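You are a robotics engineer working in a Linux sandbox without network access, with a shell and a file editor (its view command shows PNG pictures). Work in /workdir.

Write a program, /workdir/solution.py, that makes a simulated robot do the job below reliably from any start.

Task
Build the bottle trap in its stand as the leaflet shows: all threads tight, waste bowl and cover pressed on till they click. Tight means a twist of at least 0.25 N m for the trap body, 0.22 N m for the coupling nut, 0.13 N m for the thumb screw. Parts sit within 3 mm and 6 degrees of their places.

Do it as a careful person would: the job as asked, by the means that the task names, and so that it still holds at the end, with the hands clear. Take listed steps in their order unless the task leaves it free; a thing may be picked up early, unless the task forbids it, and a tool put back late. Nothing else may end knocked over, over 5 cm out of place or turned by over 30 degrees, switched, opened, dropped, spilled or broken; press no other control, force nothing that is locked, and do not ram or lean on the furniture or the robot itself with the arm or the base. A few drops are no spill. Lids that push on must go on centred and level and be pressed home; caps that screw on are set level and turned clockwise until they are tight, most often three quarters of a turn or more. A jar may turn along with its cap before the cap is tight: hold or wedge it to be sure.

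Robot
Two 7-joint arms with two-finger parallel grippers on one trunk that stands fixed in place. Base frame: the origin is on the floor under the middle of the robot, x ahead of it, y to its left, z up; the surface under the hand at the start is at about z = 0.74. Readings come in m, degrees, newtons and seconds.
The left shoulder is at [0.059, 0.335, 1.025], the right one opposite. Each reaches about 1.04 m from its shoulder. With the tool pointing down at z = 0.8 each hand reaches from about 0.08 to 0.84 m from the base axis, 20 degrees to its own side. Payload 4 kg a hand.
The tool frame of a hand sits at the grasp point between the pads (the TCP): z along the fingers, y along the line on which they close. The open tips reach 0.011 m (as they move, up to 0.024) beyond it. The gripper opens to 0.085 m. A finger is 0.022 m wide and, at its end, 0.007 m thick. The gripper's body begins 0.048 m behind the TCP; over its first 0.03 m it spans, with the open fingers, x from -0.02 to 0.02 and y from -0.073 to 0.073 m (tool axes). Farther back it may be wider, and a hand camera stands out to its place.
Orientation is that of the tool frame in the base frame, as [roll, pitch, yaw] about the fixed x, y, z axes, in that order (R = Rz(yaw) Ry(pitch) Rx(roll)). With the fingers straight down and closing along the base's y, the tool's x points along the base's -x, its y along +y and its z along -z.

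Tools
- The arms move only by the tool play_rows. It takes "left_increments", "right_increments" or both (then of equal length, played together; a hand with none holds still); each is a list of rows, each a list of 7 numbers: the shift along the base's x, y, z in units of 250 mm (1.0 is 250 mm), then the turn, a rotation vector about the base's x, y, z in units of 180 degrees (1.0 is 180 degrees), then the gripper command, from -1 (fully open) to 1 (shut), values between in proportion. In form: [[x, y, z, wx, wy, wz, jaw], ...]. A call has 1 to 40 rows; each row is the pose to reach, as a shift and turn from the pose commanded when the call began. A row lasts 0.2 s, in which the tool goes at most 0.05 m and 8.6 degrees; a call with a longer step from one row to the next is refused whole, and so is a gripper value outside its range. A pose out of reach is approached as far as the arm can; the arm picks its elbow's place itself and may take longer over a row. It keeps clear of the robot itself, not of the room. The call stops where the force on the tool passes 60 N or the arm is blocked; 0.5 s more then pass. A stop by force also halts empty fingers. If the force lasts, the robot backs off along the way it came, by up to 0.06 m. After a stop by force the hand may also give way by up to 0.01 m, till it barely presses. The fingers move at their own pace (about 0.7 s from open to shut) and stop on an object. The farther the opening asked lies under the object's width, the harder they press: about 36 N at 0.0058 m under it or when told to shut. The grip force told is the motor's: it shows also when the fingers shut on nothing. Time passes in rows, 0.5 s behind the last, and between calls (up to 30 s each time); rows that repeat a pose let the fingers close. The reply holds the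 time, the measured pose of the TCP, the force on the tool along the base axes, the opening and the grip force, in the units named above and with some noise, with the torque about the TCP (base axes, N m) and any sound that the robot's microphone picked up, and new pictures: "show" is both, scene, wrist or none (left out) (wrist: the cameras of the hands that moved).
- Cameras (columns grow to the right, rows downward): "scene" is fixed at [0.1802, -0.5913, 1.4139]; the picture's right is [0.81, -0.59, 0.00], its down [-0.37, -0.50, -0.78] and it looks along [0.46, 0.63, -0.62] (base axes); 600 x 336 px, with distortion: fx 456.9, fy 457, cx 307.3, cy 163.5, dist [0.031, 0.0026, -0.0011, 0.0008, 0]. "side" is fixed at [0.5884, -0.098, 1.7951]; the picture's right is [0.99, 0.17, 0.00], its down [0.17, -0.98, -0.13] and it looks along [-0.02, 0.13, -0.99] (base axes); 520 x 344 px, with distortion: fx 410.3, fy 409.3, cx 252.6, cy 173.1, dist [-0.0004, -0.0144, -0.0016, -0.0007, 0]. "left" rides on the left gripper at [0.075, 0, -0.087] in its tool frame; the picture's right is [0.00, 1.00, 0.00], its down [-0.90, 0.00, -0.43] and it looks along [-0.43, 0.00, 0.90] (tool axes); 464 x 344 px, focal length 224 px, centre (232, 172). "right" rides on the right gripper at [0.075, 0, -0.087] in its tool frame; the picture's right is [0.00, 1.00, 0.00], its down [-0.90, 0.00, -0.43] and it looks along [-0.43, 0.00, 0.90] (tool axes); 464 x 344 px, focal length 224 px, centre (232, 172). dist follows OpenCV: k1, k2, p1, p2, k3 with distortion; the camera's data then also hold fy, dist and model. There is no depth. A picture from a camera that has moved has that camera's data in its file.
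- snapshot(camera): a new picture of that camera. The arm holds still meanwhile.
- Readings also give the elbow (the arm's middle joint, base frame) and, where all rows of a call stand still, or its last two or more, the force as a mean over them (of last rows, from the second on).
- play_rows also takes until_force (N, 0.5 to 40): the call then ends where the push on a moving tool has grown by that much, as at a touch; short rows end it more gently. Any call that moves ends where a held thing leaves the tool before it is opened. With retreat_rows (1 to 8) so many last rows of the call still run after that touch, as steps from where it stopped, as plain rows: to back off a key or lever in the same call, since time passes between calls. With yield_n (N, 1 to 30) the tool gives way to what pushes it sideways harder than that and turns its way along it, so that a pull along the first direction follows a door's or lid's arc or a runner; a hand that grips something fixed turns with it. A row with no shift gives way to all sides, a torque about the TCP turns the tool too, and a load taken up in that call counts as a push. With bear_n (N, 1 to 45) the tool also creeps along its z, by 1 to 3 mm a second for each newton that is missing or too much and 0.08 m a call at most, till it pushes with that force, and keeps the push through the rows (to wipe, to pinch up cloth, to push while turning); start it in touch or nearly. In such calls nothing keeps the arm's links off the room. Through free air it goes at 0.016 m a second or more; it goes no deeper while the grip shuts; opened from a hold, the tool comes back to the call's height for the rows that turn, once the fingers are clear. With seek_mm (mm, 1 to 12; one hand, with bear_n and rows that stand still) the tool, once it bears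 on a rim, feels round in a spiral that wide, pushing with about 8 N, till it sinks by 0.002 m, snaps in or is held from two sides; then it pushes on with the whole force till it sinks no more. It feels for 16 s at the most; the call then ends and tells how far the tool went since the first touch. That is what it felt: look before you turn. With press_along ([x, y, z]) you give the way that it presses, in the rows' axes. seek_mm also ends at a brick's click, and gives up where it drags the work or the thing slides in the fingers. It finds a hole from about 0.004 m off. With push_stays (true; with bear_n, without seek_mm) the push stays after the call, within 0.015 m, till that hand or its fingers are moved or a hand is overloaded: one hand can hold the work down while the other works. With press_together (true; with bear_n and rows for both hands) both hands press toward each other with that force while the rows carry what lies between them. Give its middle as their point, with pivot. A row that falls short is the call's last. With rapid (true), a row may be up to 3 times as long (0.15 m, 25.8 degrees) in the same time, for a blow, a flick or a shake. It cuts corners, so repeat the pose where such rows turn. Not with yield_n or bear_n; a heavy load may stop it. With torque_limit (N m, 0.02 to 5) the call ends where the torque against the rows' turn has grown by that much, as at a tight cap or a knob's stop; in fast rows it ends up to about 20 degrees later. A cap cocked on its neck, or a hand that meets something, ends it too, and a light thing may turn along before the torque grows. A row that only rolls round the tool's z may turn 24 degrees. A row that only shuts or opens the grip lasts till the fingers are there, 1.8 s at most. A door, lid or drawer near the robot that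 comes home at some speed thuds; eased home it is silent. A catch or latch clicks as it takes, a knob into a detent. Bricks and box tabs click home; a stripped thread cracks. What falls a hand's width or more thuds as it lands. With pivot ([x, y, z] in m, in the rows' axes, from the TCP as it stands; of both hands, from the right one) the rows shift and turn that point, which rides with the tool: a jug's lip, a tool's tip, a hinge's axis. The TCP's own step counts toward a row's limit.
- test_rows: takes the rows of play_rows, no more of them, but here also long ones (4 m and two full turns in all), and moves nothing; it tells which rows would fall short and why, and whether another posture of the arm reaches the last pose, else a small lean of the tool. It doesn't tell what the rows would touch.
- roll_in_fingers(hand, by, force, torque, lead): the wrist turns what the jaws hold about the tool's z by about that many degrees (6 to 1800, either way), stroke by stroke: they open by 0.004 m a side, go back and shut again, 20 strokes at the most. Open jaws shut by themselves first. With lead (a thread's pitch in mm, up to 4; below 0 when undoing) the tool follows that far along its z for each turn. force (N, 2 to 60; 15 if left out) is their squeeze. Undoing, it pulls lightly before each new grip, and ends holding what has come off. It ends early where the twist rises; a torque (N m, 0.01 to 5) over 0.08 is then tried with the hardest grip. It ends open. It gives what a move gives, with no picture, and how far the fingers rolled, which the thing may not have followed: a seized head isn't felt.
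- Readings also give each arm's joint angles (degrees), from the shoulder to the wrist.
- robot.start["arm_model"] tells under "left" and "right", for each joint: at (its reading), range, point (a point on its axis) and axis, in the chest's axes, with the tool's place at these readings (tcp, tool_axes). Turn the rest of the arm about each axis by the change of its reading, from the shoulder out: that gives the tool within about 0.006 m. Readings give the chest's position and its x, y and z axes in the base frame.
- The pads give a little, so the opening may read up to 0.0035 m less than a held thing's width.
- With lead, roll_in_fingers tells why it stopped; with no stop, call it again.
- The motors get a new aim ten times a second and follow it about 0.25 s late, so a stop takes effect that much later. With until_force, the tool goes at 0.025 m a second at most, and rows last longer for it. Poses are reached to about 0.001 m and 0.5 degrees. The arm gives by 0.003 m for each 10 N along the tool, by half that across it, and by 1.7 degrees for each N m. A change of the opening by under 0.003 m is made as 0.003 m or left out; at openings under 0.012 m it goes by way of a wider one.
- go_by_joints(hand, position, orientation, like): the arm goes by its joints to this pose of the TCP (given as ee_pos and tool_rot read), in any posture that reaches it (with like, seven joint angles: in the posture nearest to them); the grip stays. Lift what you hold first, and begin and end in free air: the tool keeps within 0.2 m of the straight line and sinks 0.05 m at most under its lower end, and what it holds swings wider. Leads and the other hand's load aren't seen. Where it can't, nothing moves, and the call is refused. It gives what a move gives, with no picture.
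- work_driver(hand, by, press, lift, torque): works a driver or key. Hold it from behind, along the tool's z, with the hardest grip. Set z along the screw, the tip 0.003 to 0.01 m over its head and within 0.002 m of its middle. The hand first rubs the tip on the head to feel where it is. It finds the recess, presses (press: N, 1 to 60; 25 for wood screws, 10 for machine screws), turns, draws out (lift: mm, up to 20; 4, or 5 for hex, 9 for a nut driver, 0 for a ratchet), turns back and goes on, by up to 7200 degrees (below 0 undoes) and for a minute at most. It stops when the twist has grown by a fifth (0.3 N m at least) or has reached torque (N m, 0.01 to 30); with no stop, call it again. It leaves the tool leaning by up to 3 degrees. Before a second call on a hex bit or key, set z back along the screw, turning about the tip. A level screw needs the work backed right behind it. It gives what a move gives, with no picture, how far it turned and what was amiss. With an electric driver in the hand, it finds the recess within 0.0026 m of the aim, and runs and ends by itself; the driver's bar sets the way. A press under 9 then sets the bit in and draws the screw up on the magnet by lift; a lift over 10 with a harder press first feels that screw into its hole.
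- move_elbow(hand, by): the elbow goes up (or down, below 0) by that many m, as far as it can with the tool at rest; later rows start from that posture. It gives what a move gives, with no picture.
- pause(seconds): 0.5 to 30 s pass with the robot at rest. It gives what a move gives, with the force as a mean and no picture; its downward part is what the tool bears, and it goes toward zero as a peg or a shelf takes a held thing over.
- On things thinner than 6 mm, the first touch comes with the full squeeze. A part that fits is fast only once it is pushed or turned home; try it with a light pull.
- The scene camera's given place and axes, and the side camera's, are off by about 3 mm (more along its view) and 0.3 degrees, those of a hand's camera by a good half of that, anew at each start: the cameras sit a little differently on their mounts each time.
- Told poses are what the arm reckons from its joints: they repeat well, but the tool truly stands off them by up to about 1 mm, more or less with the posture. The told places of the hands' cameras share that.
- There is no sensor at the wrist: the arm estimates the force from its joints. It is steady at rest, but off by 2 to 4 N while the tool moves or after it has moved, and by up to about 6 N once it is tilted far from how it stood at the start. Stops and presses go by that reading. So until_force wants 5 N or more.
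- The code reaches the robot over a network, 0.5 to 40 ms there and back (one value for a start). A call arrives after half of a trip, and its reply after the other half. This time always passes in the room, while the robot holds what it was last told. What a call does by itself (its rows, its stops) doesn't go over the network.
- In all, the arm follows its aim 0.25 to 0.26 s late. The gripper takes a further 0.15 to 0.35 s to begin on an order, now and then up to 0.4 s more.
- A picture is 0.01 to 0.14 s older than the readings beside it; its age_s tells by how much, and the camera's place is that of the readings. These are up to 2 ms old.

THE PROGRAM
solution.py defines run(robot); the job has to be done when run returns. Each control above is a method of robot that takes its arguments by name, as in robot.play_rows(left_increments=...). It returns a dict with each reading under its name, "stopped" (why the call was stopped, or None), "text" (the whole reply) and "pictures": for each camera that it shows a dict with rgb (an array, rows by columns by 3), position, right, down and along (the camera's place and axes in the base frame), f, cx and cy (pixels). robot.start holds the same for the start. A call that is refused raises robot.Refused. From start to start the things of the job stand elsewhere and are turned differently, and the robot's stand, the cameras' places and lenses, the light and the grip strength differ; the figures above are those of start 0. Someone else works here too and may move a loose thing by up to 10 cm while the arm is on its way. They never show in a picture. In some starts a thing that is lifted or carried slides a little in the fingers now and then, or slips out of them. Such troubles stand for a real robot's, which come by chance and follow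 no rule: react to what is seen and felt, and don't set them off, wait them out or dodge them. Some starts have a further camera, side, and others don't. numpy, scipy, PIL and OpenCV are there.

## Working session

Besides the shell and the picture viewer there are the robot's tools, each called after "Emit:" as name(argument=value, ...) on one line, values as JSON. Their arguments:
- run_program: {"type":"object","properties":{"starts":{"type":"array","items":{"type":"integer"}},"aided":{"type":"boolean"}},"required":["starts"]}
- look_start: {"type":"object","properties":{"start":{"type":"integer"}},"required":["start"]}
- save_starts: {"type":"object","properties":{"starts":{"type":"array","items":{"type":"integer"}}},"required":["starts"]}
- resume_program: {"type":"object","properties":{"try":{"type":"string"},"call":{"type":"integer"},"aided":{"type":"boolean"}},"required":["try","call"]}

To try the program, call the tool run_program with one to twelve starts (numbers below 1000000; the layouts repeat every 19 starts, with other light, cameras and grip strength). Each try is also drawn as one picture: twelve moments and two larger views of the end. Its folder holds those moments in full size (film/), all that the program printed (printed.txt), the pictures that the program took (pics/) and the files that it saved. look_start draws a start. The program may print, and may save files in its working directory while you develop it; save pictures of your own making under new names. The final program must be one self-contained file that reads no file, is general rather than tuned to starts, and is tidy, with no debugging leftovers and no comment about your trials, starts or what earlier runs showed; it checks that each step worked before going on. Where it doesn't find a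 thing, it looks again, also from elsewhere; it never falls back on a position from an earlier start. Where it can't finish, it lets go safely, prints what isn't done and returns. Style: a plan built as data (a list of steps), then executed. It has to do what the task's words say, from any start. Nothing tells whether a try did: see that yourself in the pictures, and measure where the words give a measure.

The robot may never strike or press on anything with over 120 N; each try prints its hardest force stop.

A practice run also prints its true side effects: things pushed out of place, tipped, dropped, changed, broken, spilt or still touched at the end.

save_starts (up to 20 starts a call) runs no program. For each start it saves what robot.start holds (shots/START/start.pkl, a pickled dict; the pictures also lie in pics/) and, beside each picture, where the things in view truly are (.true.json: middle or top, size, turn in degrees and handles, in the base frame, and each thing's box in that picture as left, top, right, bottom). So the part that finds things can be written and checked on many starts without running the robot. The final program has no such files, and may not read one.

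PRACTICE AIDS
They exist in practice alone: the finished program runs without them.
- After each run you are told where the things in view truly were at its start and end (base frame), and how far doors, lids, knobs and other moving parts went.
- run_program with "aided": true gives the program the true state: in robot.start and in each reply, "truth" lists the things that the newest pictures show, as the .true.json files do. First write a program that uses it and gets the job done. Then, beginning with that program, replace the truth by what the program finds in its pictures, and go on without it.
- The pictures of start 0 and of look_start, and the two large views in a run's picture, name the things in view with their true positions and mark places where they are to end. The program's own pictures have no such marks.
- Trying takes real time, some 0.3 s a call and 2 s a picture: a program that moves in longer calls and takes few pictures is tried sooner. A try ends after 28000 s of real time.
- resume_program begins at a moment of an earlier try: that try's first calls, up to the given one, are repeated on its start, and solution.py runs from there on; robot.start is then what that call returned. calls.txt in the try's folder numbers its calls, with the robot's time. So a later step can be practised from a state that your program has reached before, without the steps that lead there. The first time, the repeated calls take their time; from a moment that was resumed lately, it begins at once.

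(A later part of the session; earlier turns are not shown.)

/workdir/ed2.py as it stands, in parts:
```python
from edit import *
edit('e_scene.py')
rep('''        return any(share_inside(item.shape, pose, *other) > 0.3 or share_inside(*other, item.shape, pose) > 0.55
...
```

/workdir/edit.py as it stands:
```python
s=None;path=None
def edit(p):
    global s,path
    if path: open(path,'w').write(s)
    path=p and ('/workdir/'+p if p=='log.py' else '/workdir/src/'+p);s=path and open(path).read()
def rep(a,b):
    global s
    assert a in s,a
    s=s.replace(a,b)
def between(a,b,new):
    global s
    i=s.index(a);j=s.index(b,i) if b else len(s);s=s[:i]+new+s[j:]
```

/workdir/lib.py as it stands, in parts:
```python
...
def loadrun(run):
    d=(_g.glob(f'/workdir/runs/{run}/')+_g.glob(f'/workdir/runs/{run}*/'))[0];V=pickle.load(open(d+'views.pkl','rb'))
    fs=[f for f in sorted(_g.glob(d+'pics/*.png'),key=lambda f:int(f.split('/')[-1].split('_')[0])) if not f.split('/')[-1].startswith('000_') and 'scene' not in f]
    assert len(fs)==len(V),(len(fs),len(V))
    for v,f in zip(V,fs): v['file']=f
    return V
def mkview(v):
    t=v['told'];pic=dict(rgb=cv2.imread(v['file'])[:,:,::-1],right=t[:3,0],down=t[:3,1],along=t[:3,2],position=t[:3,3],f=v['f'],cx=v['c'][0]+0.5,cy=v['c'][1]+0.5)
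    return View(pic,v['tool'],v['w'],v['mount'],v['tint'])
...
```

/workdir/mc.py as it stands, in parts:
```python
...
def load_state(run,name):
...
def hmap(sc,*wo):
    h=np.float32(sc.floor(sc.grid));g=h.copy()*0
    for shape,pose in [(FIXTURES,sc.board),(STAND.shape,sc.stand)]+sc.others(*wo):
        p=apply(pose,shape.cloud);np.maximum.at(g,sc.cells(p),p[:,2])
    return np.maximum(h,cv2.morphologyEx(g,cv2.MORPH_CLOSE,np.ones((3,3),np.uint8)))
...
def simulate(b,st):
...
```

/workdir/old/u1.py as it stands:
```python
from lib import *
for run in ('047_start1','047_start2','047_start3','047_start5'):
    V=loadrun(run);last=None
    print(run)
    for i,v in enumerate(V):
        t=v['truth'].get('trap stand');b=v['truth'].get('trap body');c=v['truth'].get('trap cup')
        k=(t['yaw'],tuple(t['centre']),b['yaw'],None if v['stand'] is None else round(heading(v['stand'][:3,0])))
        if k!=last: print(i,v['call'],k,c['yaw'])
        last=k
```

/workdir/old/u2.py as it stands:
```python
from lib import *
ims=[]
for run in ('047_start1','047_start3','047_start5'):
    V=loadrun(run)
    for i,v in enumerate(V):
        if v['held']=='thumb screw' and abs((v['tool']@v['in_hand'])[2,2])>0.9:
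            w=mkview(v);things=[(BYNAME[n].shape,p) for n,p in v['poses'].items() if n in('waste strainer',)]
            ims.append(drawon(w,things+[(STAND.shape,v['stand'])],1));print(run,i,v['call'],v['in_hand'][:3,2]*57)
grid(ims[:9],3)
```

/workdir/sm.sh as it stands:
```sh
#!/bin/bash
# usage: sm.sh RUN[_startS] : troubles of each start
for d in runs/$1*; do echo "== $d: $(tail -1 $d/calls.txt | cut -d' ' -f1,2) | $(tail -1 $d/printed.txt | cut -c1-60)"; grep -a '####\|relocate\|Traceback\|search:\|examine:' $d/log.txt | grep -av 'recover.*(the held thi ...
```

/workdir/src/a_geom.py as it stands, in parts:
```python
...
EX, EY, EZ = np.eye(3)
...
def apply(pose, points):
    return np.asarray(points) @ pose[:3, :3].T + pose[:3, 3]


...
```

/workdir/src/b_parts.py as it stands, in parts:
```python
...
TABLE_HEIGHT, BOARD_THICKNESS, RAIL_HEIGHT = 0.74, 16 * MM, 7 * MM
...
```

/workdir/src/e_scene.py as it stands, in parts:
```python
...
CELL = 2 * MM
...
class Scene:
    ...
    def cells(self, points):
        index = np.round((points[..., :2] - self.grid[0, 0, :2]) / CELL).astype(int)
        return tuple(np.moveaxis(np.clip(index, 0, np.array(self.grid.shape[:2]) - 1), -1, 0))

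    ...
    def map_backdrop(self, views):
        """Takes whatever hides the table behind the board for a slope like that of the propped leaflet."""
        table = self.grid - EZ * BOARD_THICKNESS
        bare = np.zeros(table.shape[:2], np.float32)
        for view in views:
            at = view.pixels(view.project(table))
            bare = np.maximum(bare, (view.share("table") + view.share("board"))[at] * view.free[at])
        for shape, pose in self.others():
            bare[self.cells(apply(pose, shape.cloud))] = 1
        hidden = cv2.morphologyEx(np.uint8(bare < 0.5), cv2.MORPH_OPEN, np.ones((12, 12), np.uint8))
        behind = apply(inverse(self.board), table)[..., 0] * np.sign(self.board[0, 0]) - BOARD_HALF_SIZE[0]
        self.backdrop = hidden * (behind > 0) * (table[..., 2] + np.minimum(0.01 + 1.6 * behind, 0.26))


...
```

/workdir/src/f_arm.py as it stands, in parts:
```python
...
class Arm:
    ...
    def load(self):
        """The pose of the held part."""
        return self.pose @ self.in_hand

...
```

```bash
cd /workdir; N=30 W=150 ./sm.sh 067; head -20 runs/067_start100/log.txt | cut -c1-170
```

```text
== runs/067_start100: 497 1201.4 | Stopped: no hand can get at the trap body. Not done: place t
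184 examine: False 0.34/0.51 [634.5 -49.7 828.6] yaw -17.8 tilt 19.3 TRUE [635. -50.] yaw -103.0 tilt 20 z [0.814, 0.847]
184 Misplacedthe cup seal does not sit right
215 examine: True 0.67/0.51 [635. -49.7 816.1] yaw -15.2 tilt 0.0 TRUE [637. -49.] yaw -104.0 tilt 0 z [0.816, 0.821]
215 relocate trap body, {upright: True}
215 relocate trap body, {}
229 search: [trap body, [767. 124.6 770.1] yaw -178.9 tilt 90.2, TRUE [748. 163.] yaw -180.0 tilt 90 z [0.733, 0.817]]
229 relocate dip pipe, {}
275 search: [dip pipe, [485.6 123.1 756.3] yaw 9.6 tilt 0.1, TRUE [486. 123.] yaw -101.0 tilt 0 z [0.756, 0.883]]
275 relocate trap body, {upright: True}
275 relocate trap body, {}
288 search: [trap body, [767.1 124.7 770. ] yaw -178.8 tilt 90.1, TRUE [748. 163.] yaw -180.0 tilt 90 z [0.733, 0.817]]
288 shove #### trap body
288 shove: #### False
288 no hand can get at the trap body
291 relocate trap body, {upright: True}
291 relocate trap body, {}
303 search: [trap body, [767.1 124.7 770.1] yaw -178.8 tilt 90.1, TRUE [748. 163.] yaw -180.0 tilt 90 z [0.733, 0.817]]
303 shove #### trap body
303 shove: #### False
303 no hand can get at the trap body
306 relocate trap body, {upright: True}
306 relocate trap body, {}
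319 search: [trap body, [767.1 124.8 770. ] yaw -178.8 tilt 90.1, TRUE [748. 163.] yaw -180.0 tilt 90 z [0.733, 0.817]]
319 shove #### trap body
319 shove: #### False
319 no hand can get at the trap body
322 relocate trap body, {upright: True}
322 relocate trap body, {}
334 search: [trap body, [767.2 124.7 770.1] yaw -178.8 tilt 90.2, TRUE [748. 163.] yaw -180.0 tilt 90 z [0.733, 0.817]]
334 shove #### trap body
== runs/067_start101: 1179 1637.2 | The bottle trap is built.
156 examine: True 0.69/0.56 [585.9 50.8 816.1] yaw -30.4 tilt 0.0 TRUE [586. 51.] yaw -122.0 tilt 0 z [0.816, 0.821]
156 relocate trap body, {upright: True}
156 relocate trap body, {}
198 search: [trap body, [492.7 169.3 788. ] yaw -70.4 tilt 91.4, TRUE [463. 138.] yaw -71.0 tilt 90 z [0.741, 0.821]]
198 relocate trap body, {upright: True}
246 search: [trap body, [445.9 155. 756.3] yaw 30.1 tilt 0.0, TRUE [447. 155.] yaw 30.0 tilt 0 z [0.756, 0.832]]
465 examine: True 0.81/0.61 [586.1 50.4 899.7] yaw -44.9 tilt 0.0 TRUE [587. 51.] yaw -136.0 tilt 0 z [0.9, 0.907]
515 examine: True 0.76/0.69 [586.5 50.5 906.7] yaw -29.8 tilt 0.0 TRUE [586. 50.] yaw -121.0 tilt 0 z [0.907, 0.912]
788 examine: True 0.61/0.75 [586.7 50.5 974.1] yaw -15.0 tilt 0.0 TRUE [587. 51.] yaw -104.0 tilt 0 z [0.974, 0.979]
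839 examine: True 0.75/0.80 [586.7 49.4 978.9] yaw 15.1 tilt 0.0 TRUE [587. 51.] yaw -75.0 tilt 0 z [0.979, 0.983]
918 examine: True 0.65/0.64 [586.4 49.4 963.7] yaw -29.9 tilt 0.0 TRUE [587. 51.] yaw -104.0 tilt 0 z [0.964, 1.007]
== runs/067_start102: 1163 1522.0 | The bottle trap is built.
154 examine: False 0.51/0.56 [584.9 1.7 828.4] yaw -16.5 tilt 20.6 TRUE [585. 0.] yaw -101.0 tilt 21 z [0.812, 0.847]
154 Misplacedthe cup seal does not sit right
186 examine: True 0.68/0.56 [584.2 1.4 816.1] yaw -14.9 tilt 0.0 TRUE [585. 1.] yaw -104.0 tilt 0 z [0.816, 0.821]
420 examine: True 0.81/0.62 [585.4 1.5 899.7] yaw -44.8 tilt 0.0 TRUE [586. 0.] yaw -129.0 tilt 0 z [0.9, 0.907]
464 examine: True 0.78/0.69 [585.8 1.6 906.7] yaw -150.0 tilt 0.0 TRUE [586. 0.] yaw 121.0 tilt 0 z [0.907, 0.912]
755 examine: True 0.59/0.82 [585.9 0.9 974.1] yaw 0.1 tilt 0.0 TRUE [587. 1.] yaw -92.0 tilt 0 z [0.974, 0.979]
807 examine: True 0.71/0.79 [586. 0.8 978.9] yaw 15.2 tilt 0.0 TRUE [588. 1.] yaw -75.0 tilt 0 z [0.979, 0.983]
901 examine: True 0.66/0.65 [585.9 1.3 963.7] yaw 15.2 tilt 0.0 TRUE [587. 1.] yaw -92.0 tilt 0 z [0.964, 1.007]
== runs/067_start103: 1261 1707.7 | The bottle trap is built.
138 relocate cup seal, {}
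180 search: [cup seal, [564.2 17.7 756.3] yaw 0.0 tilt 0.0, TRUE [564. 16.] yaw -116.0 tilt 0 z [0.756, 0.761]]
239 examine: False 0.47/0.56 [686.3 -97.8 828.6] yaw 16.2 tilt 16.6 TRUE [685. -98.] yaw -101.0 tilt 17 z [0.818, 0.842]
239 Misplacedthe cup seal does not sit right
269 examine: True 0.69/0.56 [686.7 -98.3 816.1] yaw 15.2 tilt 0.0 TRUE [686. -99.] yaw -100.0 tilt 0 z [0.816, 0.821]
269 relocate trap body, {upright: True}
317 search: [trap body, [647.4 27. 756.4] yaw 89.5 tilt 0.1, TRUE [648. 25.] yaw 89.0 tilt 0 z [0.756, 0.832]]
553 examine: True 0.82/0.54 [687.2 -97.6 899.7] yaw 14.9 tilt 0.0 TRUE [686. -98.] yaw -81.0 tilt 0 z [0.9, 0.907]
600 examine: True 0.77/0.59 [687. -97.6 906.7] yaw 30.2 tilt 0.0 TRUE [686. -97.] yaw -60.0 tilt 0 z [0.907, 0.912]
855 examine: True 0.64/0.81 [686.9 -97.4 974.1] yaw -0.1 tilt 0.0 TRUE [687. -98.] yaw -89.0 tilt 0 z [0.974, 0.979]
904 examine: True 0.74/0.83 [686.9 -97.3 978.9] yaw -0.0 tilt 0.0 TRUE [687. -98.] yaw -90.0 tilt 0 z [0.979, 0.983]
1001 examine: True 0.64/0.66 [685.8 -97.2 963.7] yaw -0.0 tilt 0.0 TRUE [686. -98.] yaw -73.0 tilt 0 z [0.964, 1.007]
== runs/067_start104: 1204 1590.5 | The bottle trap is built.
169 examine: False 0.67/0.57 [587.8 2.4 825.9] yaw -15.1 tilt 13.5 TRUE [586. 1.] yaw -105.0 tilt 14 z [0.816, 0.838]
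169 Misplacedthe cup seal does not sit right
200 examine: True 0.71/0.57 [587.1 2.3 816.1] yaw -15.0 tilt 0.0 TRUE [586. 2.] yaw -106.0 tilt 0 z [0.816, 0.821]
437 examine: True 0.81/0.62 [588. 1.5 899.7] yaw -45.0 tilt 0.0 TRUE [588. 1.] yaw -126.0 tilt 0 z [0.9, 0.907]
487 examine: True 0.78/0.69 [588.4 1.5 906.7] yaw -149.8 tilt 0.0 TRUE [587. 0.] yaw 121.0 tilt 0 z [0.907, 0.912]
758 examine: True 0.63/0.79 [588.2 0.4 974.1] yaw -15.2 tilt 0.0 TRUE [588. 1.] yaw -106.0 tilt 0 z [0.974, 0.979]
811 examine: True 0.74/0.80 [588.3 0.4 978.9] yaw 15.1 tilt 0.0 TRUE [588. 1.] yaw -75.0 tilt 0 z [0.979, 0.983]
853 relocate thumb screw, {}
892 search: [thumb screw, [ 529.5 -304.2 764.9] yaw 155.1 tilt 90.0, TRUE [ 519. -324.] yaw -25.0 tilt 90 z [0.753, 0.777]]
944 examine: True 0.67/0.68 [588.9 -0. 963.7] yaw -29.9 tilt 0.0 TRUE [588. 0.] yaw -146.0 tilt 0 z [0.964, 1.007]
== runs/067_start105: 1252 1703.9 | The bottle trap is built.
187 examine: True 0.69/0.57 [636.6 52.2 816.1] yaw -15.4 tilt 0.0 TRUE [635. 51.] yaw -105.0 tilt 0 z [0.816, 0.821]
187 relocate trap body, {upright: True}
187 relocate trap body, {}
223 search: [trap body, [497.4 176.9 787.2] yaw 3.1 tilt 91.2, TRUE [518. 138.] yaw 2.0 tilt 90 z [0.743, 0.82]]
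223 relocate trap body, {upright: True}
269 search: [trap body, [494.4 139.6 756.3] yaw 0.4 tilt 0.0, TRUE [494. 139.] yaw 1.0 tilt 0 z [0.756, 0.832]]
508 examine: True 0.81/0.62 [640.3 52.6 899.7] yaw -46.8 tilt 0.0 TRUE [640. 52.] yaw -138.0 tilt 0 z [0.9, 0.907]
560 examine: True 0.76/0.71 [640.5 52.6 906.7] yaw -151.7 tilt 0.0 TRUE [639. 51.] yaw 119.0 tilt 0 z [0.907, 0.912]
837 examine: True 0.65/0.79 [640.7 52.6 974.1] yaw -17.0 tilt 0.0 TRUE [639. 51.] yaw -100.0 tilt 0 z [0.974, 0.979]
888 examine: True 0.74/0.80 [639.6 51.3 978.9] yaw 13.1 tilt 0.0 TRUE [639. 52.] yaw -77.0 tilt 0 z [0.979, 0.983]
990 examine: True 0.65/0.64 [639.5 51.7 963.7] yaw -31.6 tilt 0.0 TRUE [640. 51.] yaw -110.0 tilt 0 z [0.964, 1.007]
== runs/067_start106: 1284 1817.8 | The bottle trap is built.
184 examine: False 0.53/0.53 [636.1 -47. 827.4] yaw -31.2 tilt 19.6 TRUE [635. -48.] yaw -118.0 tilt 20 z [0.813, 0.846]
184 Misplacedthe cup seal does not sit right
214 examine: True 0.70/0.53 [637. -47.9 816.1] yaw -29.7 tilt 0.0 TRUE [636. -47.] yaw -120.0 tilt 0 z [0.816, 0.821]
214 relocate trap body, {upright: True}
214 relocate trap body, {}
264 search: [trap body, [567.2 129.2 788. ] yaw -63.5 tilt 90.8, TRUE [541. 93.] yaw -64.0 tilt 90 z [0.741, 0.821]]
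264 relocate trap body, {upright: True}
313 search: [trap body, [560.7 96.3 756.3] yaw -178.9 tilt 0.0, TRUE [560. 95.] yaw -179.0 tilt 0 z [0.756, 0.832]]
564 examine: True 0.81/0.59 [637.1 -47.7 899.7] yaw 14.7 tilt 0.0 TRUE [636. -48.] yaw -67.0 tilt 0 z [0.9, 0.907]
602 examine: True 0.75/0.66 [636.7 -47. 906.7] yaw -29.9 tilt 0.0 TRUE [637. -48.] yaw -120.0 tilt 0 z [0.907, 0.912]
863 examine: True 0.67/0.72 [637.3 -47.5 974.1] yaw 0.3 tilt 0.0 TRUE [637. -47.] yaw -91.0 tilt 0 z [0.974, 0.979]
913 examine: True 0.76/0.79 [637.4 -47.5 978.9] yaw 15.1 tilt 0.0 TRUE [637. -47.] yaw -75.0 tilt 0 z [0.979, 0.983]
1001 examine: True 0.65/0.64 [636.8 -47.1 963.7] yaw -29.9 tilt 0.0 TRUE [637. -47.] yaw -137.0 tilt 0 z [0.964, 1.007]
== runs/067_start107: 1227 1624.3 | The bottle trap is built.
193 examine: True 0.73/0.58 [587.2 2.3 816.1] yaw -29.6 tilt 0.0 TRUE [587. 1.] yaw -121.0 tilt 0 z [0.816, 0.821]
437 examine: False 0.82/0.62 [586.2 2.3 943.2] yaw -44.6 tilt 7.2 TRUE [586. 1.] yaw -130.0 tilt 8 z [0.938, 0.952]
437 Misplacedthe pipe washer does not sit right
468 examine: True 0.80/0.62 [586.6 2.6 899.7] yaw -44.6 tilt 0.0 TRUE [586. 2.] yaw -132.0 tilt 0 z [0.9, 0.907]
513 examine: True 0.77/0.66 [586.8 1.8 906.7] yaw -29.9 tilt 0.0 TRUE [586. 0.] yaw -121.0 tilt 0 z [0.907, 0.912]
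513 relocate coupling nut, {upright: True}
513 relocate coupling nut, {}
526 search: [coupling nut, [577.3 351.7 756.4] yaw -2.2 tilt 0.1, TRUE [577. 351.] yaw 151.0 tilt 0 z [0.756, 0.785]]
788 examine: True 0.62/0.80 [587.6 2.3 974.1] yaw -74.9 tilt 0.0 TRUE [587. 1.] yaw -164.0 tilt 0 z [0.974, 0.979]
805 search: [waste strainer, [453.2 -53.3 756.3] yaw -0.0 tilt 0.1, TRUE [453. -53.] yaw -68.0 tilt 0 z [0.756, 0.775]]
805 moved: waste strainer
857 examine: True 0.71/0.82 [587.9 1.3 978.9] yaw 150.2 tilt 0.0 TRUE [588. 2.] yaw 60.0 tilt 0 z [0.979, 0.983]
959 examine: True 0.68/0.65 [587.5 1.9 963.7] yaw -29.9 tilt 0.0 TRUE [587. 1.] yaw -104.0 tilt 0 z [0.964, 1.007]
== runs/067_start108: 1256 1736.4 | The bottle trap is built.
173 examine: False 0.58/0.53 [585. 3.4 827.8] yaw -16.7 tilt 17.0 TRUE [584. 1.] yaw -100.0 tilt 17 z [0.814, 0.844]
173 Misplacedthe cup seal does not sit right
205 examine: True 0.70/0.53 [584.2 2.7 816.1] yaw -15.2 tilt 0.0 TRUE [585. 2.] yaw -103.0 tilt 0 z [0.816, 0.821]
205 relocate trap body, {upright: True}
205 relocate trap body, {}
247 search: [trap body, [491.4 148.3 788.2] yaw -71.5 tilt 91.0, TRUE [461. 116.] yaw -72.0 tilt 90 z [0.741, 0.821]]
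247 relocate trap body, {upright: True}
296 search: [trap body, [447.4 107.9 756.3] yaw 31.5 tilt 0.1, TRUE [447. 105.] yaw 32.0 tilt 0 z [0.756, 0.832]]
534 examine: True 0.78/0.59 [585.5 3. 899.7] yaw -45.1 tilt 0.0 TRUE [585. 1.] yaw -129.0 tilt 0 z [0.9, 0.907]
581 examine: True 0.75/0.62 [585.7 2.3 906.7] yaw -30.5 tilt 0.0 TRUE [585. 0.] yaw -121.0 tilt 0 z [0.907, 0.912]
847 examine: True 0.69/0.77 [585.3 1.2 974.1] yaw -15.6 tilt 0.0 TRUE [585. 0.] yaw -107.0 tilt 0 z [0.974, 0.979]
888 examine: True 0.71/0.81 [585.2 1. 978.9] yaw 14.3 tilt 0.0 TRUE [586. 1.] yaw -76.0 tilt 0 z [0.979, 0.983]
988 examine: True 0.66/0.61 [585.4 1. 963.7] yaw -0.9 tilt 0.0 TRUE [586. 0.] yaw -107.0 tilt 0 z [0.964, 1.007]
== runs/067_start109: 1258 1749.0 | The bottle trap is built.
173 examine: False 0.46/0.47 [585.3 -0.1 829.8] yaw -16.3 tilt 20.3 TRUE [584. 0.] yaw -103.0 tilt 21 z [0.814, 0.848]
173 Misplacedthe cup seal does not sit right
204 examine: True 0.64/0.47 [586.5 0.3 816.2] yaw -14.9 tilt 0.0 TRUE [585. 1.] yaw -105.0 tilt 0 z [0.816, 0.821]
204 relocate trap body, {upright: True}
204 relocate trap body, {}
247 search: [trap body, [479.3 181.9 788.4] yaw -9.7 tilt 91.3, TRUE [492. 141.] yaw -11.0 tilt 90 z [0.741, 0.821]]
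247 relocate trap body, {upright: True}
298 search: [trap body, [455.2 151.6 756.2] yaw 62.2 tilt 0.1, TRUE [456. 152.] yaw 62.0 tilt 0 z [0.756, 0.832]]
529 examine: True 0.77/0.57 [586.8 0.5 899.8] yaw -45.0 tilt 0.0 TRUE [586. 1.] yaw -133.0 tilt 0 z [0.9, 0.907]
575 examine: True 0.72/0.65 [587.4 0.3 906.8] yaw -30.1 tilt 0.0 TRUE [587. 1.] yaw -119.0 tilt 0 z [0.907, 0.912]
817 examine: True 0.63/0.79 [587.4 0.3 974.2] yaw 0.1 tilt 0.0 TRUE [586. 2.] yaw -93.0 tilt 0 z [0.974, 0.979]
858 examine: True 0.74/0.79 [587.7 0.1 979. ] yaw 15.1 tilt 0.0 TRUE [587. 2.] yaw -75.0 tilt 0 z [0.979, 0.983]
894 relocate thumb screw, {}
937 search: [thumb screw, [ 471.3 -318.1 764.7] yaw 25.4 tilt 90.0, TRUE [ 461. -296.] yaw -155.0 tilt 90 z [0.753, 0.777]]
986 examine: True 0.65/0.68 [586.9 0.1 963.8] yaw -30.1 tilt 0.0 TRUE [586. 2.] yaw -145.0 tilt 0 z [0.964, 1.007]
   8   20.2    ! move_elbow None
  11   24.5    ! move_elbow None
  21   38.6    ! move_elbow None
  26   55.7    ! move_elbow None
  33   66.6    ! move_elbow None
  37   71.7    ! move_elbow None
  41  109.1        ! play_rows stopped in row 19 (right hand): the force on the tool changed by as much as was asked; the commanded pose now 
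  41  109.1      feel: True r [ 595.5 -236.3  779.4] F[0.4 1.6 1.1] T[-0.09  0.15  0.02] w 30.4 g 0 goal [ 594.7 -236.2  765.9] 
  42  109.9    feel_board: right 0.46
  46  124.9        ! play_rows stopped in row 19 (left hand): the force on the tool changed by as much as was asked; the commanded pose now l
  46  124.9      feel: True l [594.8  93.2 779.1] F[-2.  -0.4  1.7] T[ 0.23 -0.04 -0.06] w 29.6 g 0 goal [595.5  93.8 765.9] 
  47  125.7    feel_board: left 0.76
  47  125.7  survey: 
      coupling nut   0.88 [522.6  81.1 756.3] yaw 0.0 tilt 0.1 TRUE [523.  80.] yaw 165.0 tilt 0 z [0.756, 0.785]
      waste strainer 0.81 [ 509.3 -268.6  756.3] yaw -0.0 tilt 0.0 TRUE [ 511. -269.] yaw -90.0 tilt 0 z [0.756, 0.775]
      fibre washer   0.80 [ 689.9 -179.   763.2] yaw 0.0 tilt 0.0 TRUE [ 691. -179.] yaw -90.0 tilt 0 z [0.763, 0.767]
      waste cover    0.80 [ 686.3 -307.3  756.2] yaw 0.0 tilt 0.0 TRUE [ 688. -307.] yaw -170.0 tilt 0 z [0.756, 0.775]
      waste gasket   0.77 [ 599.6 -178.6  763.2] yaw -0.0 tilt 0.0 TRUE [ 601. -179.] yaw -90.0 tilt 0 z [0.763, 0.768]
      hair sieve     0.76 [709.9 284.5 756.3] yaw -0.1 tilt 0.2 TRUE [710. 284.] yaw -87.0 tilt 0 z [0.756, 0.805]
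      trap cup       0.76 [ 508.7 -165.6  756.3] yaw 58.6 tilt 0.1 TRUE [ 510. -166.] yaw 88.0 tilt 0 z [0.756, 0.814]
```

View /workdir/runs/067_start100/film.png

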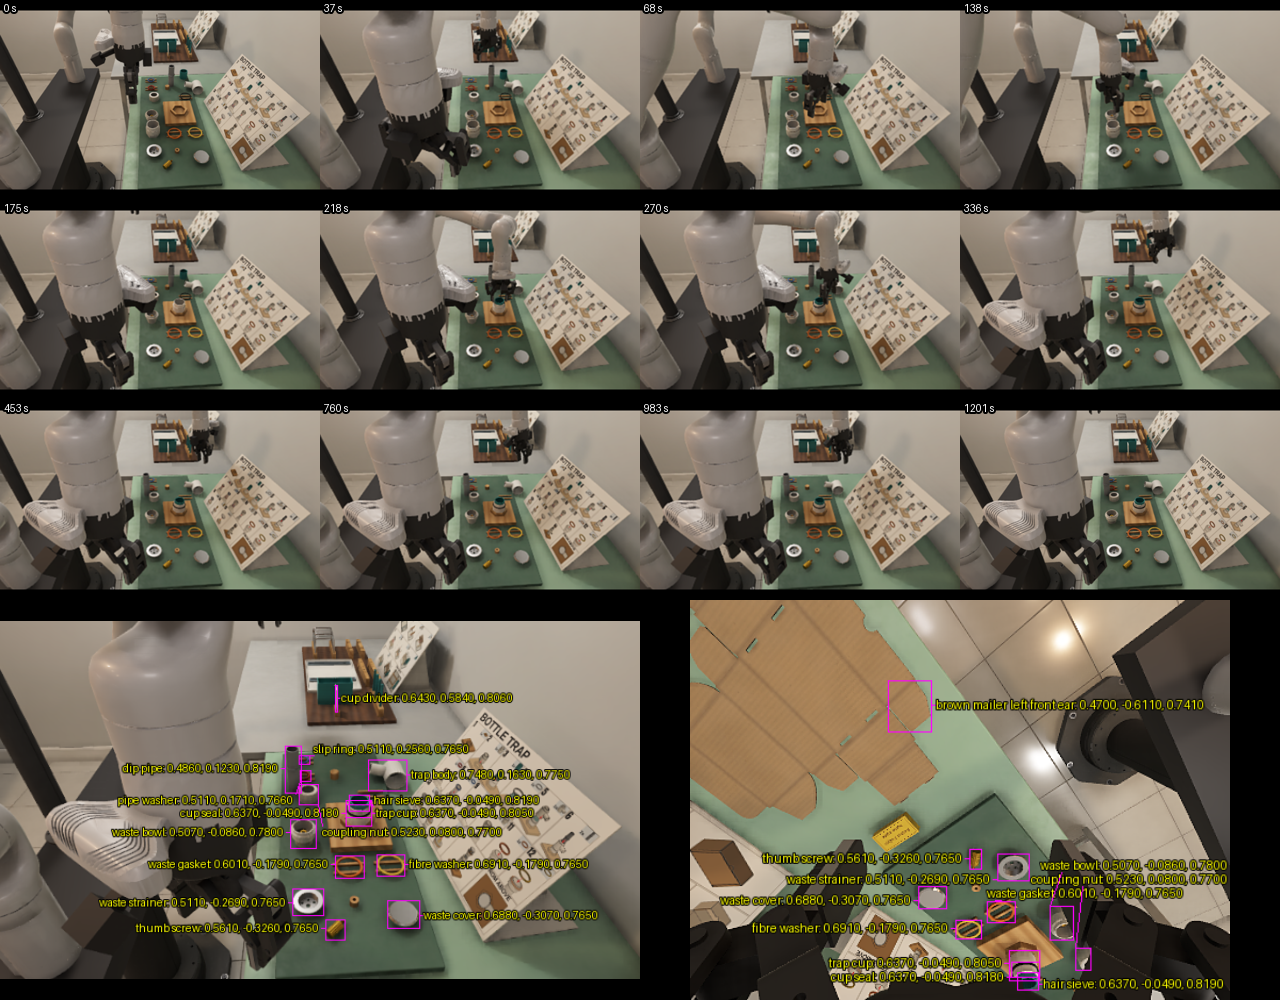

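```bash
cd /workdir && cat u15.py; echo ------; cat u12.py; echo -----; cat u1.py; for d in runs/*start5 runs/*start24 runs/*start43 runs/*start62 runs/*start81; do [ -f $d/log.txt ] && echo $d $(grep -a '^      trap body' $d/log.txt | head -1 | cut -c1-150); done
```

```text
from mc import *
from u2 import scene_at,pstr
run,a,b_,name=sys.argv[1],int(sys.argv[2]),int(sys.argv[3]),sys.argv[4];it=[p for p in PARTS if name in p.name][0]
S=pickle.load(open(f'/workdir/runs/{run}/states.pkl','rb'));D=[d for k,d in S.items() if k<=b_][-1]
V,sc=scene_at(run,b_);sc.fallen.add(it);print(sc.search([it],[mkview(v) for v in V if a<=v['call']<=b_]))
b=Builder(FakeRobot(D['start']));b.scene=sc;st=PLAN[D['step']];P=sc.poses[it];print(pstr(P))
R=sc.relief(it)
for n in (0,2):
  b.used_grips=[(it,b.hands[0],wall_pinch(it,0,0,0,1))]*n
  for anyhow in (False,True):
    G=b.grasps(it,P,anyhow);ok=[g for g in G if R.room(apply(P@g.tool,hand_cloud(g.opening)))]
    print(n,anyhow,len(G),'room',len(ok),'reach',[sum(np.isfinite(h.effort(P@g.tool)) for g in ok) for h in b.hands], bool(b.choose(it,P,[P],anyhow=anyhow)))
  print(b.way_in(st,P))
------
import faulthandler;faulthandler.dump_traceback_later(100,exit=True)
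from mc import *
from u2 import scene_at,pstr
run,a,b_,name=sys.argv[1],int(sys.argv[2]),int(sys.argv[3]),sys.argv[4];it=[p for p in PARTS if name in p.name][0]
S=pickle.load(open(f'/workdir/runs/{run}/states.pkl','rb'));D=[d for k,d in S.items() if k<=b_][-1]
V,sc=scene_at(run,b_);sc.fallen.add(it);print(sc.search([it],[mkview(v) for v in V if a<=v['call']<=b_]))
b=Builder(FakeRobot(D['start']));b.scene=sc;st=PLAN[D['step']];print(pstr(sc.poses[it]))
w=b.way_in(st,sc.poses[it])
if w: T=sc.poses[it]@w.grasp.tool;print(w.hand.side,w.cost,'tips',apply(T,EZ*tip_reach(w.grasp.width))*1000,'z',T[:3,2],'y',T[:3,1])
print(simulate(b,st))
-----
from lib import *
import sys
run=sys.argv[1];calls=[int(a) for a in sys.argv[2].split(',')];names=sys.argv[3].split(',') if len(sys.argv)>3 else []
V=loadrun(run);ims=[]
for v in V:
    if any(abs(v['call']-c)<=0 for c in calls) or (len(calls)==2 and calls[1]<0 and calls[0]<=v['call']<=-calls[1]):
        w=mkview(v);it=[(BYNAME[n].shape,v['poses'][n]) for n in v['poses'] if any(a in n for a in names)]
        if v['held'] and names: it.append((BYNAME[v['held']].shape,v['tool']@v['in_hand']))
        im=drawon(w,it,scale=float(sys.argv[4]) if len(sys.argv)>4 else 1.4);cv2.putText(im,str(v['call']),(5,20),0,0.7,(0,0,255),2);ims.append(im)
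print(len(ims),[v['call'] for v in V if abs(v['call']-calls[0])<60]);grid(ims,min(len(ims),int(sys.argv[5]) if len(sys.argv)>5 else 2))
runs/045_start5 trap body 0.74 [769.1 126.4 770.2] yaw -178.6 tilt 89.7 TRUE [748. 163.] yaw -180.0 tilt 90 z [0.732, 0.818]
runs/047_start5 trap body 0.74 [769. 125.7 769.4] yaw -178.7 tilt 90.0 TRUE [748. 163.] yaw -180.0 tilt 90 z [0.732, 0.818]
runs/055_start5 trap body 0.74 [769.2 126. 769.1] yaw -178.3 tilt 89.3 TRUE [748. 163.] yaw -180.0 tilt 90 z [0.732, 0.818]
runs/063_start62 trap body 0.79 [768.3 125.2 770. ] yaw -178.4 tilt 90.0 TRUE [748. 163.] yaw -180.0 tilt 90 z [0.732, 0.818]
runs/065_start81 trap body 0.79 [768.1 123.9 770.5] yaw -179.1 tilt 90.5 TRUE [748. 163.] yaw -180.0 tilt 90 z [0.732, 0.818]
```

```bash
cd /workdir && (N=12 W=150 ./sm.sh 063_start62; N=12 W=150 ./sm.sh 065_start81; N=8 ./sm.sh 055_start5); grep -a "pick trap body" runs/063_start62/log.txt runs/065_start81/log.txt runs/055_start5/log.txt | cut -c1-220; timeout 250 python u15.py 067_start100 276 288 body; cat mc.py; cat u2.py
```

```text
== runs/063_start62: 1279 1721.1 | The bottle trap is built.
172 examine: False 0.59/0.55 [635.5 -48.6 826.4] yaw -30.0 tilt 15.7 TRUE [636. -48.] yaw -121.0 tilt 15 z [0.817, 0.838]
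172 Misplacedthe cup seal does not sit right
202 examine: True 0.68/0.55 [636.3 -49.5 816.1] yaw -30.0 tilt 0.0 TRUE [637. -48.] yaw -121.0 tilt 0 z [0.816, 0.821]
202 relocate trap body, {upright: True}
255 search: [trap body, [494.9 -8.7 756.4] yaw 118.7 tilt 0.1, TRUE [495. -7.] yaw 119.0 tilt 0 z [0.756, 0.832]]
487 examine: True 0.81/0.61 [635.8 -49.5 899.7] yaw 0.2 tilt 0.0 TRUE [636. -48.] yaw -93.0 tilt 0 z [0.9, 0.907]
538 examine: True 0.77/0.66 [635.5 -48.7 906.7] yaw -29.7 tilt 0.0 TRUE [636. -49.] yaw -120.0 tilt 0 z [0.907, 0.912]
594 examine: True 0.49/0.88 [635.5 -49.3 892.7] yaw 44.8 tilt 0.0 TRUE [636. -48.] yaw -146.0 tilt 0 z [0.893, 0.922]
809 examine: True 0.67/0.83 [636.3 -49.1 974.1] yaw -15.1 tilt 0.0 TRUE [636. -48.] yaw -104.0 tilt 0 z [0.974, 0.979]
855 examine: True 0.73/0.81 [636.2 -48.9 978.9] yaw 14.9 tilt 0.0 TRUE [637. -48.] yaw -76.0 tilt 0 z [0.979, 0.983]
897 relocate thumb screw, {}
941 search: [thumb screw, [ 553.3 -335.8 764.9] yaw 40.0 tilt 90.0, TRUE [ 539. -318.] yaw -139.0 tilt 90 z [0.753, 0.777]]
== runs/065_start81: 886 1302.9 | Stopped: the left hand did not arrive (it fell short). Not d
68 search: [trap cup, [ 532.1 -205.3 756.5] yaw 58.2 tilt 0.3, TRUE [ 532. -204.] yaw 89.0 tilt 0 z [0.756, 0.814]]
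68 moved: trap cup
138 #### DROP hair sieve foot [709.6 283.8 787.2] from tower 343
139 the hair sieve has left the fingers
157 examine: False 0.01/0.77 ABSENT TRUE [709. 282.] yaw -90.0 tilt 0 z [0.756, 0.805]
175 search: [hair sieve, [709.5 282.2 756.3] yaw 1.2 tilt 0.0, TRUE [709. 282.] yaw -90.0 tilt 0 z [0.756, 0.805]]
251 #### DROP cup seal foot [634.8 -48.1 846.1] from tower 1
252 the cup seal has left the fingers
269 examine: False 0.36/0.58 [634.6 -50.6 828.8] yaw -30.7 tilt 20.3 TRUE [635. -50.] yaw -120.0 tilt 20 z [0.815, 0.846]
291 examine: True 0.67/0.58 [635.2 -50.4 816.1] yaw -30.0 tilt 0.0 TRUE [636. -49.] yaw -122.0 tilt 0 z [0.816, 0.821]
291 relocate trap body, {upright: True}
317 #### DROP trap body foot [656.8 -16.1 938.8] from tower 41
== runs/055_start5: 1538 1924.8 | The bottle trap is built.
179 examine: False 0.32/0.49 [636.4 -48.5 826.9] yaw -17.2 tilt 22.5 TRUE [635. -50.] yaw -98.0 tilt 22 z [0.812, 0.848]
179 Misplacedthe cup seal does not sit right
205 examine: True 0.53/0.49 [636.2 -48.4 816.1] yaw -15.0 tilt 0.0 TRUE [635. -49.] yaw -101.0 tilt 0 z [0.816, 0.821]
205 relocate trap body, {upright: True}
252 search: [trap body, [ 498.9 -162.9 756. ] yaw 29.5 tilt 0.0, TRUE [ 499. -164.] yaw 29.0 tilt 0 z [0.756, 0.832]]
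477 examine: True 0.62/0.69 [637.3 -48.7 899.7] yaw -45.0 tilt 0.0 TRUE [637. -49.] yaw -134.0 tilt 0 z [0.9, 0.907]
529 examine: True 0.60/0.66 [637.9 -48.2 906.7] yaw 30.5 tilt 0.0 TRUE [637. -49.] yaw -60.0 tilt 0 z [0.907, 0.912]
583 examine: True 0.50/0.88 [637.5 -49. 892.7] yaw -15.3 tilt 0.0 TRUE [637. -49.] yaw 148.0 tilt 0 z [0.893, 0.922]
runs/063_start62/log.txt: 202  309.7      pick trap body left pitch 75 w 42 cost 5.1 posture [ 0.71 75.74 88.24] -> [ 0.45 74.66 13.17]
runs/063_start62/log.txt: 255  396.9    pick trap body right pitch 0 w 42 cost 4.4 posture [ 0.56 54.97 83.4 ] -> [  0.67  79.28 -95.61]
runs/065_start81/log.txt: 291  442.8      pick trap body left pitch 75 w 42 cost 5.0 posture [ 0.71 75.93 88.99] -> [ 0.4  71.67  0.71]
runs/065_start81/log.txt: 349  533.6      pick trap body right pitch 162 w 59 cost 11.1 posture [ 0.66 49.87  5.56] -> [ 0.44 36.86 96.91]
runs/065_start81/log.txt: 395  618.7      pick trap body right pitch 180 w 59 cost 2.9 posture [ 0.48 44.33  3.16] -> [ 0.48 44.33  3.16]
runs/065_start81/log.txt: 456  718.1    pick trap body left pitch 3 w 42 cost 5.8 posture [ 0.54 50.93 54.93] -> [  0.72  91.52 -82.2 ]
runs/065_start81/log.txt: 465  731.1    pick trap body left pitch 3 w 42 cost 5.8 posture [ 0.56 58.58 20.32] -> [   0.72   89.7  -109.7 ]
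runs/055_start5/log.txt: 205  312.1      pick trap body left pitch 60 w 42 cost 5.6 posture [ 0.7  75.73 99.14] -> [  0.43  46.83 -16.99]
runs/055_start5/log.txt: 252  398.4    pick trap body right pitch 0 w 42 cost 3.7 posture [  0.49  47.09 -53.34] -> [ 0.68 80.16 54.14]
[]
[767. 125. 770.] yaw -179 tilt 90
0 False 16 room 0 reach [0, 0] False
0 True 228 room 14 reach [np.int64(0), np.int64(0)] False
None
2 False 16 room 0 reach [0, 0] False
2 True 228 room 14 reach [np.int64(0), np.int64(0)] False
None
from lib import *
import sys
def load_state(run,name):
    S=pickle.load(open(f'/workdir/runs/{run}/states.pkl','rb'))
    for k,D in S.items():
        st=PLAN[D['step']]
        if st.part.name==name and st.skill is Builder.place and name in D['poses']: break
    else: return None,None
    b=Builder(FakeRobot(D['start']));nm=lambda d:{BYNAME[i]:v for i,v in d.items()}
    sc=b.scene=Scene(D['board'],D['stand']);sc.poses,sc.scores,sc.built,sc.backdrop,b.last_seen=nm(D['poses']),nm(D['scores']),[BYNAME[n] for n in D['built']],np.float64(D['backdrop']),nm(D['last'])
    return b,st
def hmap(sc,*wo):
    h=np.float32(sc.floor(sc.grid));g=h.copy()*0
    for shape,pose in [(FIXTURES,sc.board),(STAND.shape,sc.stand)]+sc.others(*wo):
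        p=apply(pose,shape.cloud);np.maximum.at(g,sc.cells(p),p[:,2])
    return np.maximum(h,cv2.morphologyEx(g,cv2.MORPH_CLOSE,np.ones((3,3),np.uint8)))
def fallen(b,item,rng):
    sc=b.scene;H=hmap(sc,item);a=sc.poses[item][:2,3];t=sc.stand[:2,3]
    for _ in range(200):
        xy=a+(t-a)*rng.random()+rng.normal(0,0.05,2)
        rests=item.rests;rest=rests[rng.integers(len(rests))] if item.is_ring or rng.random()<0.35 or len(rests)<3 else rests[1+rng.integers(len(rests)-2)]
        R0=turn(EZ,rng.uniform(0,360))@rest[:3,:3];cl=item.shape.cloud[::2]-item.shape.cloud.mean(0)
        def z(v):
            R=Rotation.from_rotvec([v[0],v[1],0],degrees=True).as_matrix()@R0;p=cl@R.T+(*xy,0)
            return (H[sc.cells(p)]-p[:,2]).max()
        v=np.zeros(2)
        for stp in (8,4,2,1):
            for _ in range(6):
                c=min([v]+[v+stp*turn(EZ,k)[:2,0] for k in range(0,360,30)],key=z)
                if c is v: break
                v=c
        R=Rotation.from_rotvec([v[0],v[1],0],degrees=True).as_matrix()@R0
        P=frame(R,np.r_[xy,z(v)]-R@item.shape.cloud.mean(0));p=apply(P,item.shape.cloud)
        if (p[:,2]-sc.floor(p)).min()<(8 if np.hypot(*v)<3 else 1.5)*MM and np.hypot(*v)<45 and sc.backdrop[sc.cells(p)].max()==0 and not sc.on_tower(P): return P,np.hypot(*v)
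def simulate(b,st):
    ev=[]
    def pick(item,way): ev.append(('pick',item.name,way.hand.side,int(angle_between(way.grasp.tool[:3,2],-EZ)),round(way.grasp.width*1000)));way.hand.held=item;way.hand.in_hand=inverse(way.grasp.tool);way.hand.held_width=way.grasp.width;b.last_seen[item]=b.scene.poses.pop(item)
    def put_down(hand,goal): b.scene.poses[hand.held]=goal;hand.held=None
    def pass_on(g,t,w,gr): t.held,g.held=g.held,None;t.in_hand=inverse(gr);t.held_width=w;ev.append('pass')
    def travel(hand,goal,down=True):
        cur={}
        def feel(g,force=7,step=0):
            if force==12:
                it=st.part;d=(g-cur['p'])[:3,3];P=shift(*unit(d)*SHOVE)@b.scene.poses[it];P=shift(z=-b.scene.clearance(it,P))@P
                if abs(abs(P[2,2])-0.5)<0.45 and (it is SCREW or abs(P[2,2])>0.75):
                    P=turned_about(P,apply(P,it.shape.middle),turn(unit(np.cross(P[:3,2],EZ)),angle_between(P[:3,2],EZ)-(90 if it is SCREW else 0 if P[2,2]>0 else 180)));P=shift(z=-b.scene.clearance(it,P))@P
                b.scene.poses[it]=P;ev.append('shove')
            cur['p']=g
        hand.feel=feel;hand.move=hand.rise=lambda *a:None
    b.travel=travel;b.park=lambda h:None;b.scene.fallen.add(st.part)
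    b.pick,b.put_down,b.search,b.pass_on=pick,put_down,lambda i:None,pass_on
    try: b.fetch(st);return True,ev
    except Trouble as e: return False,ev
RUNS=['058_start0','058_start2','058_start8','058_start10','058_start11','055_start3','055_start4','055_start5','055_start6','055_start9']
if __name__=='__main__':
    names=[p.name for p in PARTS if any(a in p.name for a in sys.argv[1].split(','))] if sys.argv[1]!='all' else [p.name for p in PARTS]
    for name in names:
        out=[];t0=time.time()
        for seed in range(int(sys.argv[2])):
            rng=np.random.default_rng(seed);b,st=load_state(RUNS[seed%len(RUNS)],name)
            if not b: continue
            P,tilt=fallen(b,st.part,rng);b.scene.poses[st.part]=P;t1=time.time()
            ok,ev=simulate(b,st);out.append((ok,len(ev)))
            if not ok or len(sys.argv)>3: print('  ',name,seed,ok,'lean %.0f'%tilt,'axis %.0f'%angle_between(P[:3,2],EZ),(P[:3,3]*1000).round(),'tower %.0f'%(np.linalg.norm((P-b.scene.stand)[:2,3])*1000),'%.0fs'%(time.time()-t1),[e if isinstance(e,str) else e[1] for e in ev],flush=True)
        o=np.array(out);print(name,'ok %d/%d'%(o[:,0].sum(),len(o)),'picks',np.bincount(o[o[:,0]>0,1]),'%.0fs'%(time.time()-t0),flush=True)
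from lib import *
import sys
def scene_at(run,call):
    V=loadrun(run);S=pickle.load(open(f'/workdir/runs/{run}/states.pkl','rb'));D=[d for k,d in S.items() if k<=call][-1]
    v=[v for v in V if v['call']<=call][-1];nm=lambda d:{BYNAME[i]:x for i,x in d.items()}
    sc=Scene(v['board'],v['stand']);sc.poses,sc.scores,sc.built,sc.backdrop=nm(v['poses']),nm(D['scores']),[BYNAME[n] for n in D['built']],np.float64(D['backdrop'])
    return V,sc
def pstr(P): return '%s yaw %.0f tilt %.0f'%((P[:3,3]*1000).round(),heading(P[:3,0]),angle_between(P[:3,2],EZ))
if __name__=='__main__':
    run,a,b,name=sys.argv[1],int(sys.argv[2]),int(sys.argv[3]),sys.argv[4];it=[p for p in PARTS if name in p.name][0]
    V,sc=scene_at(run,b);views=[mkview(v) for v in V if a<=v['call']<=b];sc.fallen.add(it)
    _so=shared_out
    def shared_out(items,finds):
        for f in sorted(finds,key=lambda f:-f[0])[:5]: print('   %.2f'%f[0],pstr(f[1]))
        return _so(items,finds)
    import lib;lib.shared_out=shared_out
    t0=time.time();print(len(views),'views; base score %.2f'%sc.scores[it],len(sc.search([it],views)),'%.0fs'%(time.time()-t0))
    t=[v for v in V if v['call']<=b][-1]['truth'][it.name];print(it in sc.poses and pstr(sc.poses[it]),'TRUE',t['centre'],t['tilt'],t['yaw'])
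```

```bash
cd /workdir && cat > u16.py <<'E'
from mc import *
ims=[]
for run in sys.argv[1:]:
    b,st=load_state(run,'trap body');sc=b.scene
    h=np.maximum(hmap(sc),sc.backdrop);im=cv2.applyColorMap(np.uint8(np.clip((h-0.73)/0.2,0,1)*255),cv2.COLORMAP_JET)
    ims.append(im[::-1,::-1][40:330,80:520])
cv2.imwrite('v/a.png',np.vstack(ims))
E
python u16.py 067_start100 063_start62 065_start81
```

```text
(no output)
```

View /workdir/v/a.png

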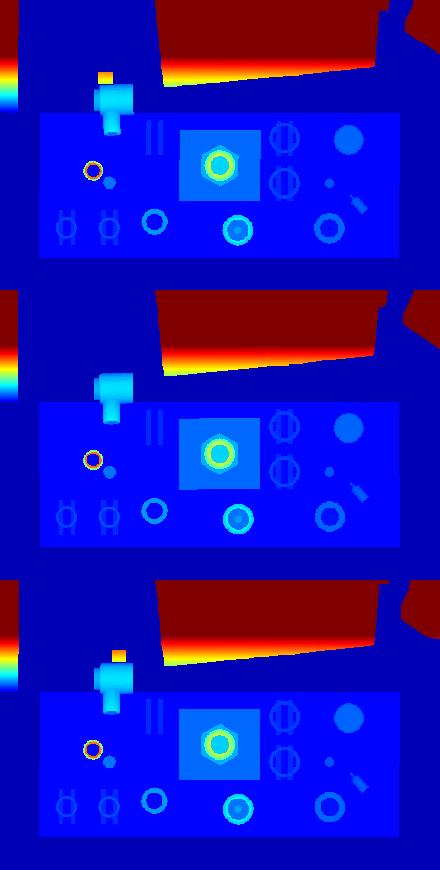

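```bash
cd /workdir && cat > e1.py <<'E'
from edit import *
edit('e_scene.py')
rep('''        """Takes whatever hides the table behind the board for a slope like that of the propped leaflet."""
        table = self.grid - EZ * BOARD_THICKNESS
        bare = np.zeros(table.shape[:2], np.float32)
''','''        """Takes whatever else than a part hides the table behind the board for a slope like the propped leaflet's."""
        table = self.grid - EZ * BOARD_THICKNESS
        bare, parts = np.zeros(table.shape[:2], np.float32), np.zeros(table.shape[:2], bool)
''')
rep('''            bare[self.cells(apply(pose, shape.cloud))] = 1
        hidden = cv2.morphologyEx(np.uint8(bare < 0.5), cv2.MORPH_OPEN, np.ones((12, 12), np.uint8))
''','''            parts[self.cells(apply(pose, shape.cloud))] = True
        hidden = ndimage.binary_opening((bare < 0.5) & ~parts, np.ones((12, 12)))
        hidden = ndimage.binary_propagation(hidden & (ndimage.distance_transform_edt(~parts) * CELL > 0.06), mask=hidden)
''')
edit(None)
E
PYTHONPATH=. python e1.py; cat lib.py | head -40
cat > u16.py <<'E'
from mc import *
ims=[]
for run in sys.argv[1:]:
    b,st=load_state(run,'trap cup');sc=b.scene
    V=loadrun(run);S=pickle.load(open(f'/workdir/runs/{run}/states.pkl','rb'));k=min(S)
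    old=sc.backdrop.copy();sc.map_backdrop([mkview(v) for v in V if v['call']<=k]);print(run,(old>0).sum(),(sc.backdrop>0).sum())
    h=np.maximum(hmap(sc),sc.backdrop);im=cv2.applyColorMap(np.uint8(np.clip((h-0.73)/0.2,0,1)*255),cv2.COLORMAP_JET)
    ims.append(im[::-1,::-1][40:330,80:520])
    bd=sc.backdrop;b,st=load_state(run,'trap body');b.scene.backdrop=bd;print(simulate(b,st))
cv2.imwrite('v/a.png',np.vstack([np.hstack(ims[i:i+2]) for i in range(0,len(ims),2)]))
E
timeout 400 python u16.py 067_start100 063_start62 065_start81 067_start109
```

```text
import glob as _g
for _f in sorted(_g.glob('/workdir/src/*.py')): exec(compile(open(_f).read(),_f,'exec'))
import json,pickle,time
np.set_printoptions(suppress=True,precision=3,linewidth=220)
BYNAME={p.name:p for p in PARTS};BYNAME['trap stand']=STAND;BYNAME['trap parts board']=BOARD
def truth_of(s):
    d={}
    for f in _g.glob(f'/workdir/shots/{s%19}/pics/*.true.json'):
        for t in json.load(open(f))['things']: d[t['name']]=t
    return d
def true_pose(t):
    it=BYNAME[t['name']];c=np.array(t['centre'])
    if it is BOARD: return frame(turn(EZ,t['yaw']+90),[c[0],c[1],t['foot_top_z'][0]+0.016])
    if it is STAND: return frame(turn(EZ,t['yaw']+90),[c[0],c[1],t['foot_top_z'][0]])
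    if t['tilt']>20: return None
    R=turn(EZ,t['yaw']+(90 if it is CUP else 0))
    if it is BODY: c=c-R[:,0]*0.02
    return frame(R,[c[0],c[1],t['foot_top_z'][0]])
def load005(s):
    D=pickle.load(open(f'/workdir/runs/005_start{s}/views.pkl','rb'))
    return D['truth'],[(v['side'],v['tag'],View(v['pic'],frame(v['R'],v['p']),v['w'],np.eye(4))) for v in D['views']]
def drawon(view,items,scale=2,crop=None,mask=False):
    im=np.clip(view.raw[:,:,::-1],0,255).astype(np.uint8)
    if mask: im[~view.free]=im[~view.free]//2+np.array([60,0,0],np.uint8)
    im=cv2.resize(im,None,fx=scale,fy=scale,interpolation=cv2.INTER_CUBIC)
    for sh,P in items:
        uv=view.project(apply(P,view.outline(sh,P,pixels=5/scale)[0]))
        for q in (uv+0.5)*scale-0.5: cv2.circle(im,(int(round(q[0])),int(round(q[1]))),0 if scale<2.5 else 1,(255,0,255),-1)
    if crop is not None: im=im[int(crop[1]*scale):int(crop[3]*scale),int(crop[0]*scale):int(crop[2]*scale)]
    return im[::-1,::-1].copy()
def grid(ims,cols,out='/workdir/v/a.png'):
    h=max(i.shape[0] for i in ims);w=max(i.shape[1] for i in ims)
    ims=[cv2.copyMakeBorder(i,0,h-i.shape[0],0,w-i.shape[1],0) for i in ims]
    while len(ims)%cols: ims.append(np.zeros_like(ims[0]))
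    cv2.imwrite(out,np.vstack([np.hstack(ims[i:i+cols]) for i in range(0,len(ims),cols)]))
def six(P): return np.r_[P[:3,3]*1000,rotation_vector(P[:3,:3])]
def loadv(path):
    D=pickle.load(open(_g.glob(f'/workdir/runs/{path}/views.pkl')[0],'rb'))
    return D['truth'],[(v['side'],v['tag'],View(v['pic'],frame(v['R'],v['p']),v['w'],np.eye(4))) for v in D['views']]
def loadrun(run):
067_start100 52226 52272
(True, [('pick', 'trap body', 'left', 75, 42), ('pick', 'trap body', 'right', 0, 42)])
063_start62 51828 51479
(True, [('pick', 'trap body', 'left', 75, 42), ('pick', 'trap body', 'right', 0, 42)])
065_start81 52350 52139
(True, [('pick', 'trap body', 'left', 75, 42), ('pick', 'trap body', 'right', 0, 42)])
067_start109 50632 50908
(True, [('pick', 'trap body', 'left', 119, 59), ('pick', 'trap body', 'right', 75, 42), ('pick', 'trap body', 'left', 0, 42)])
```

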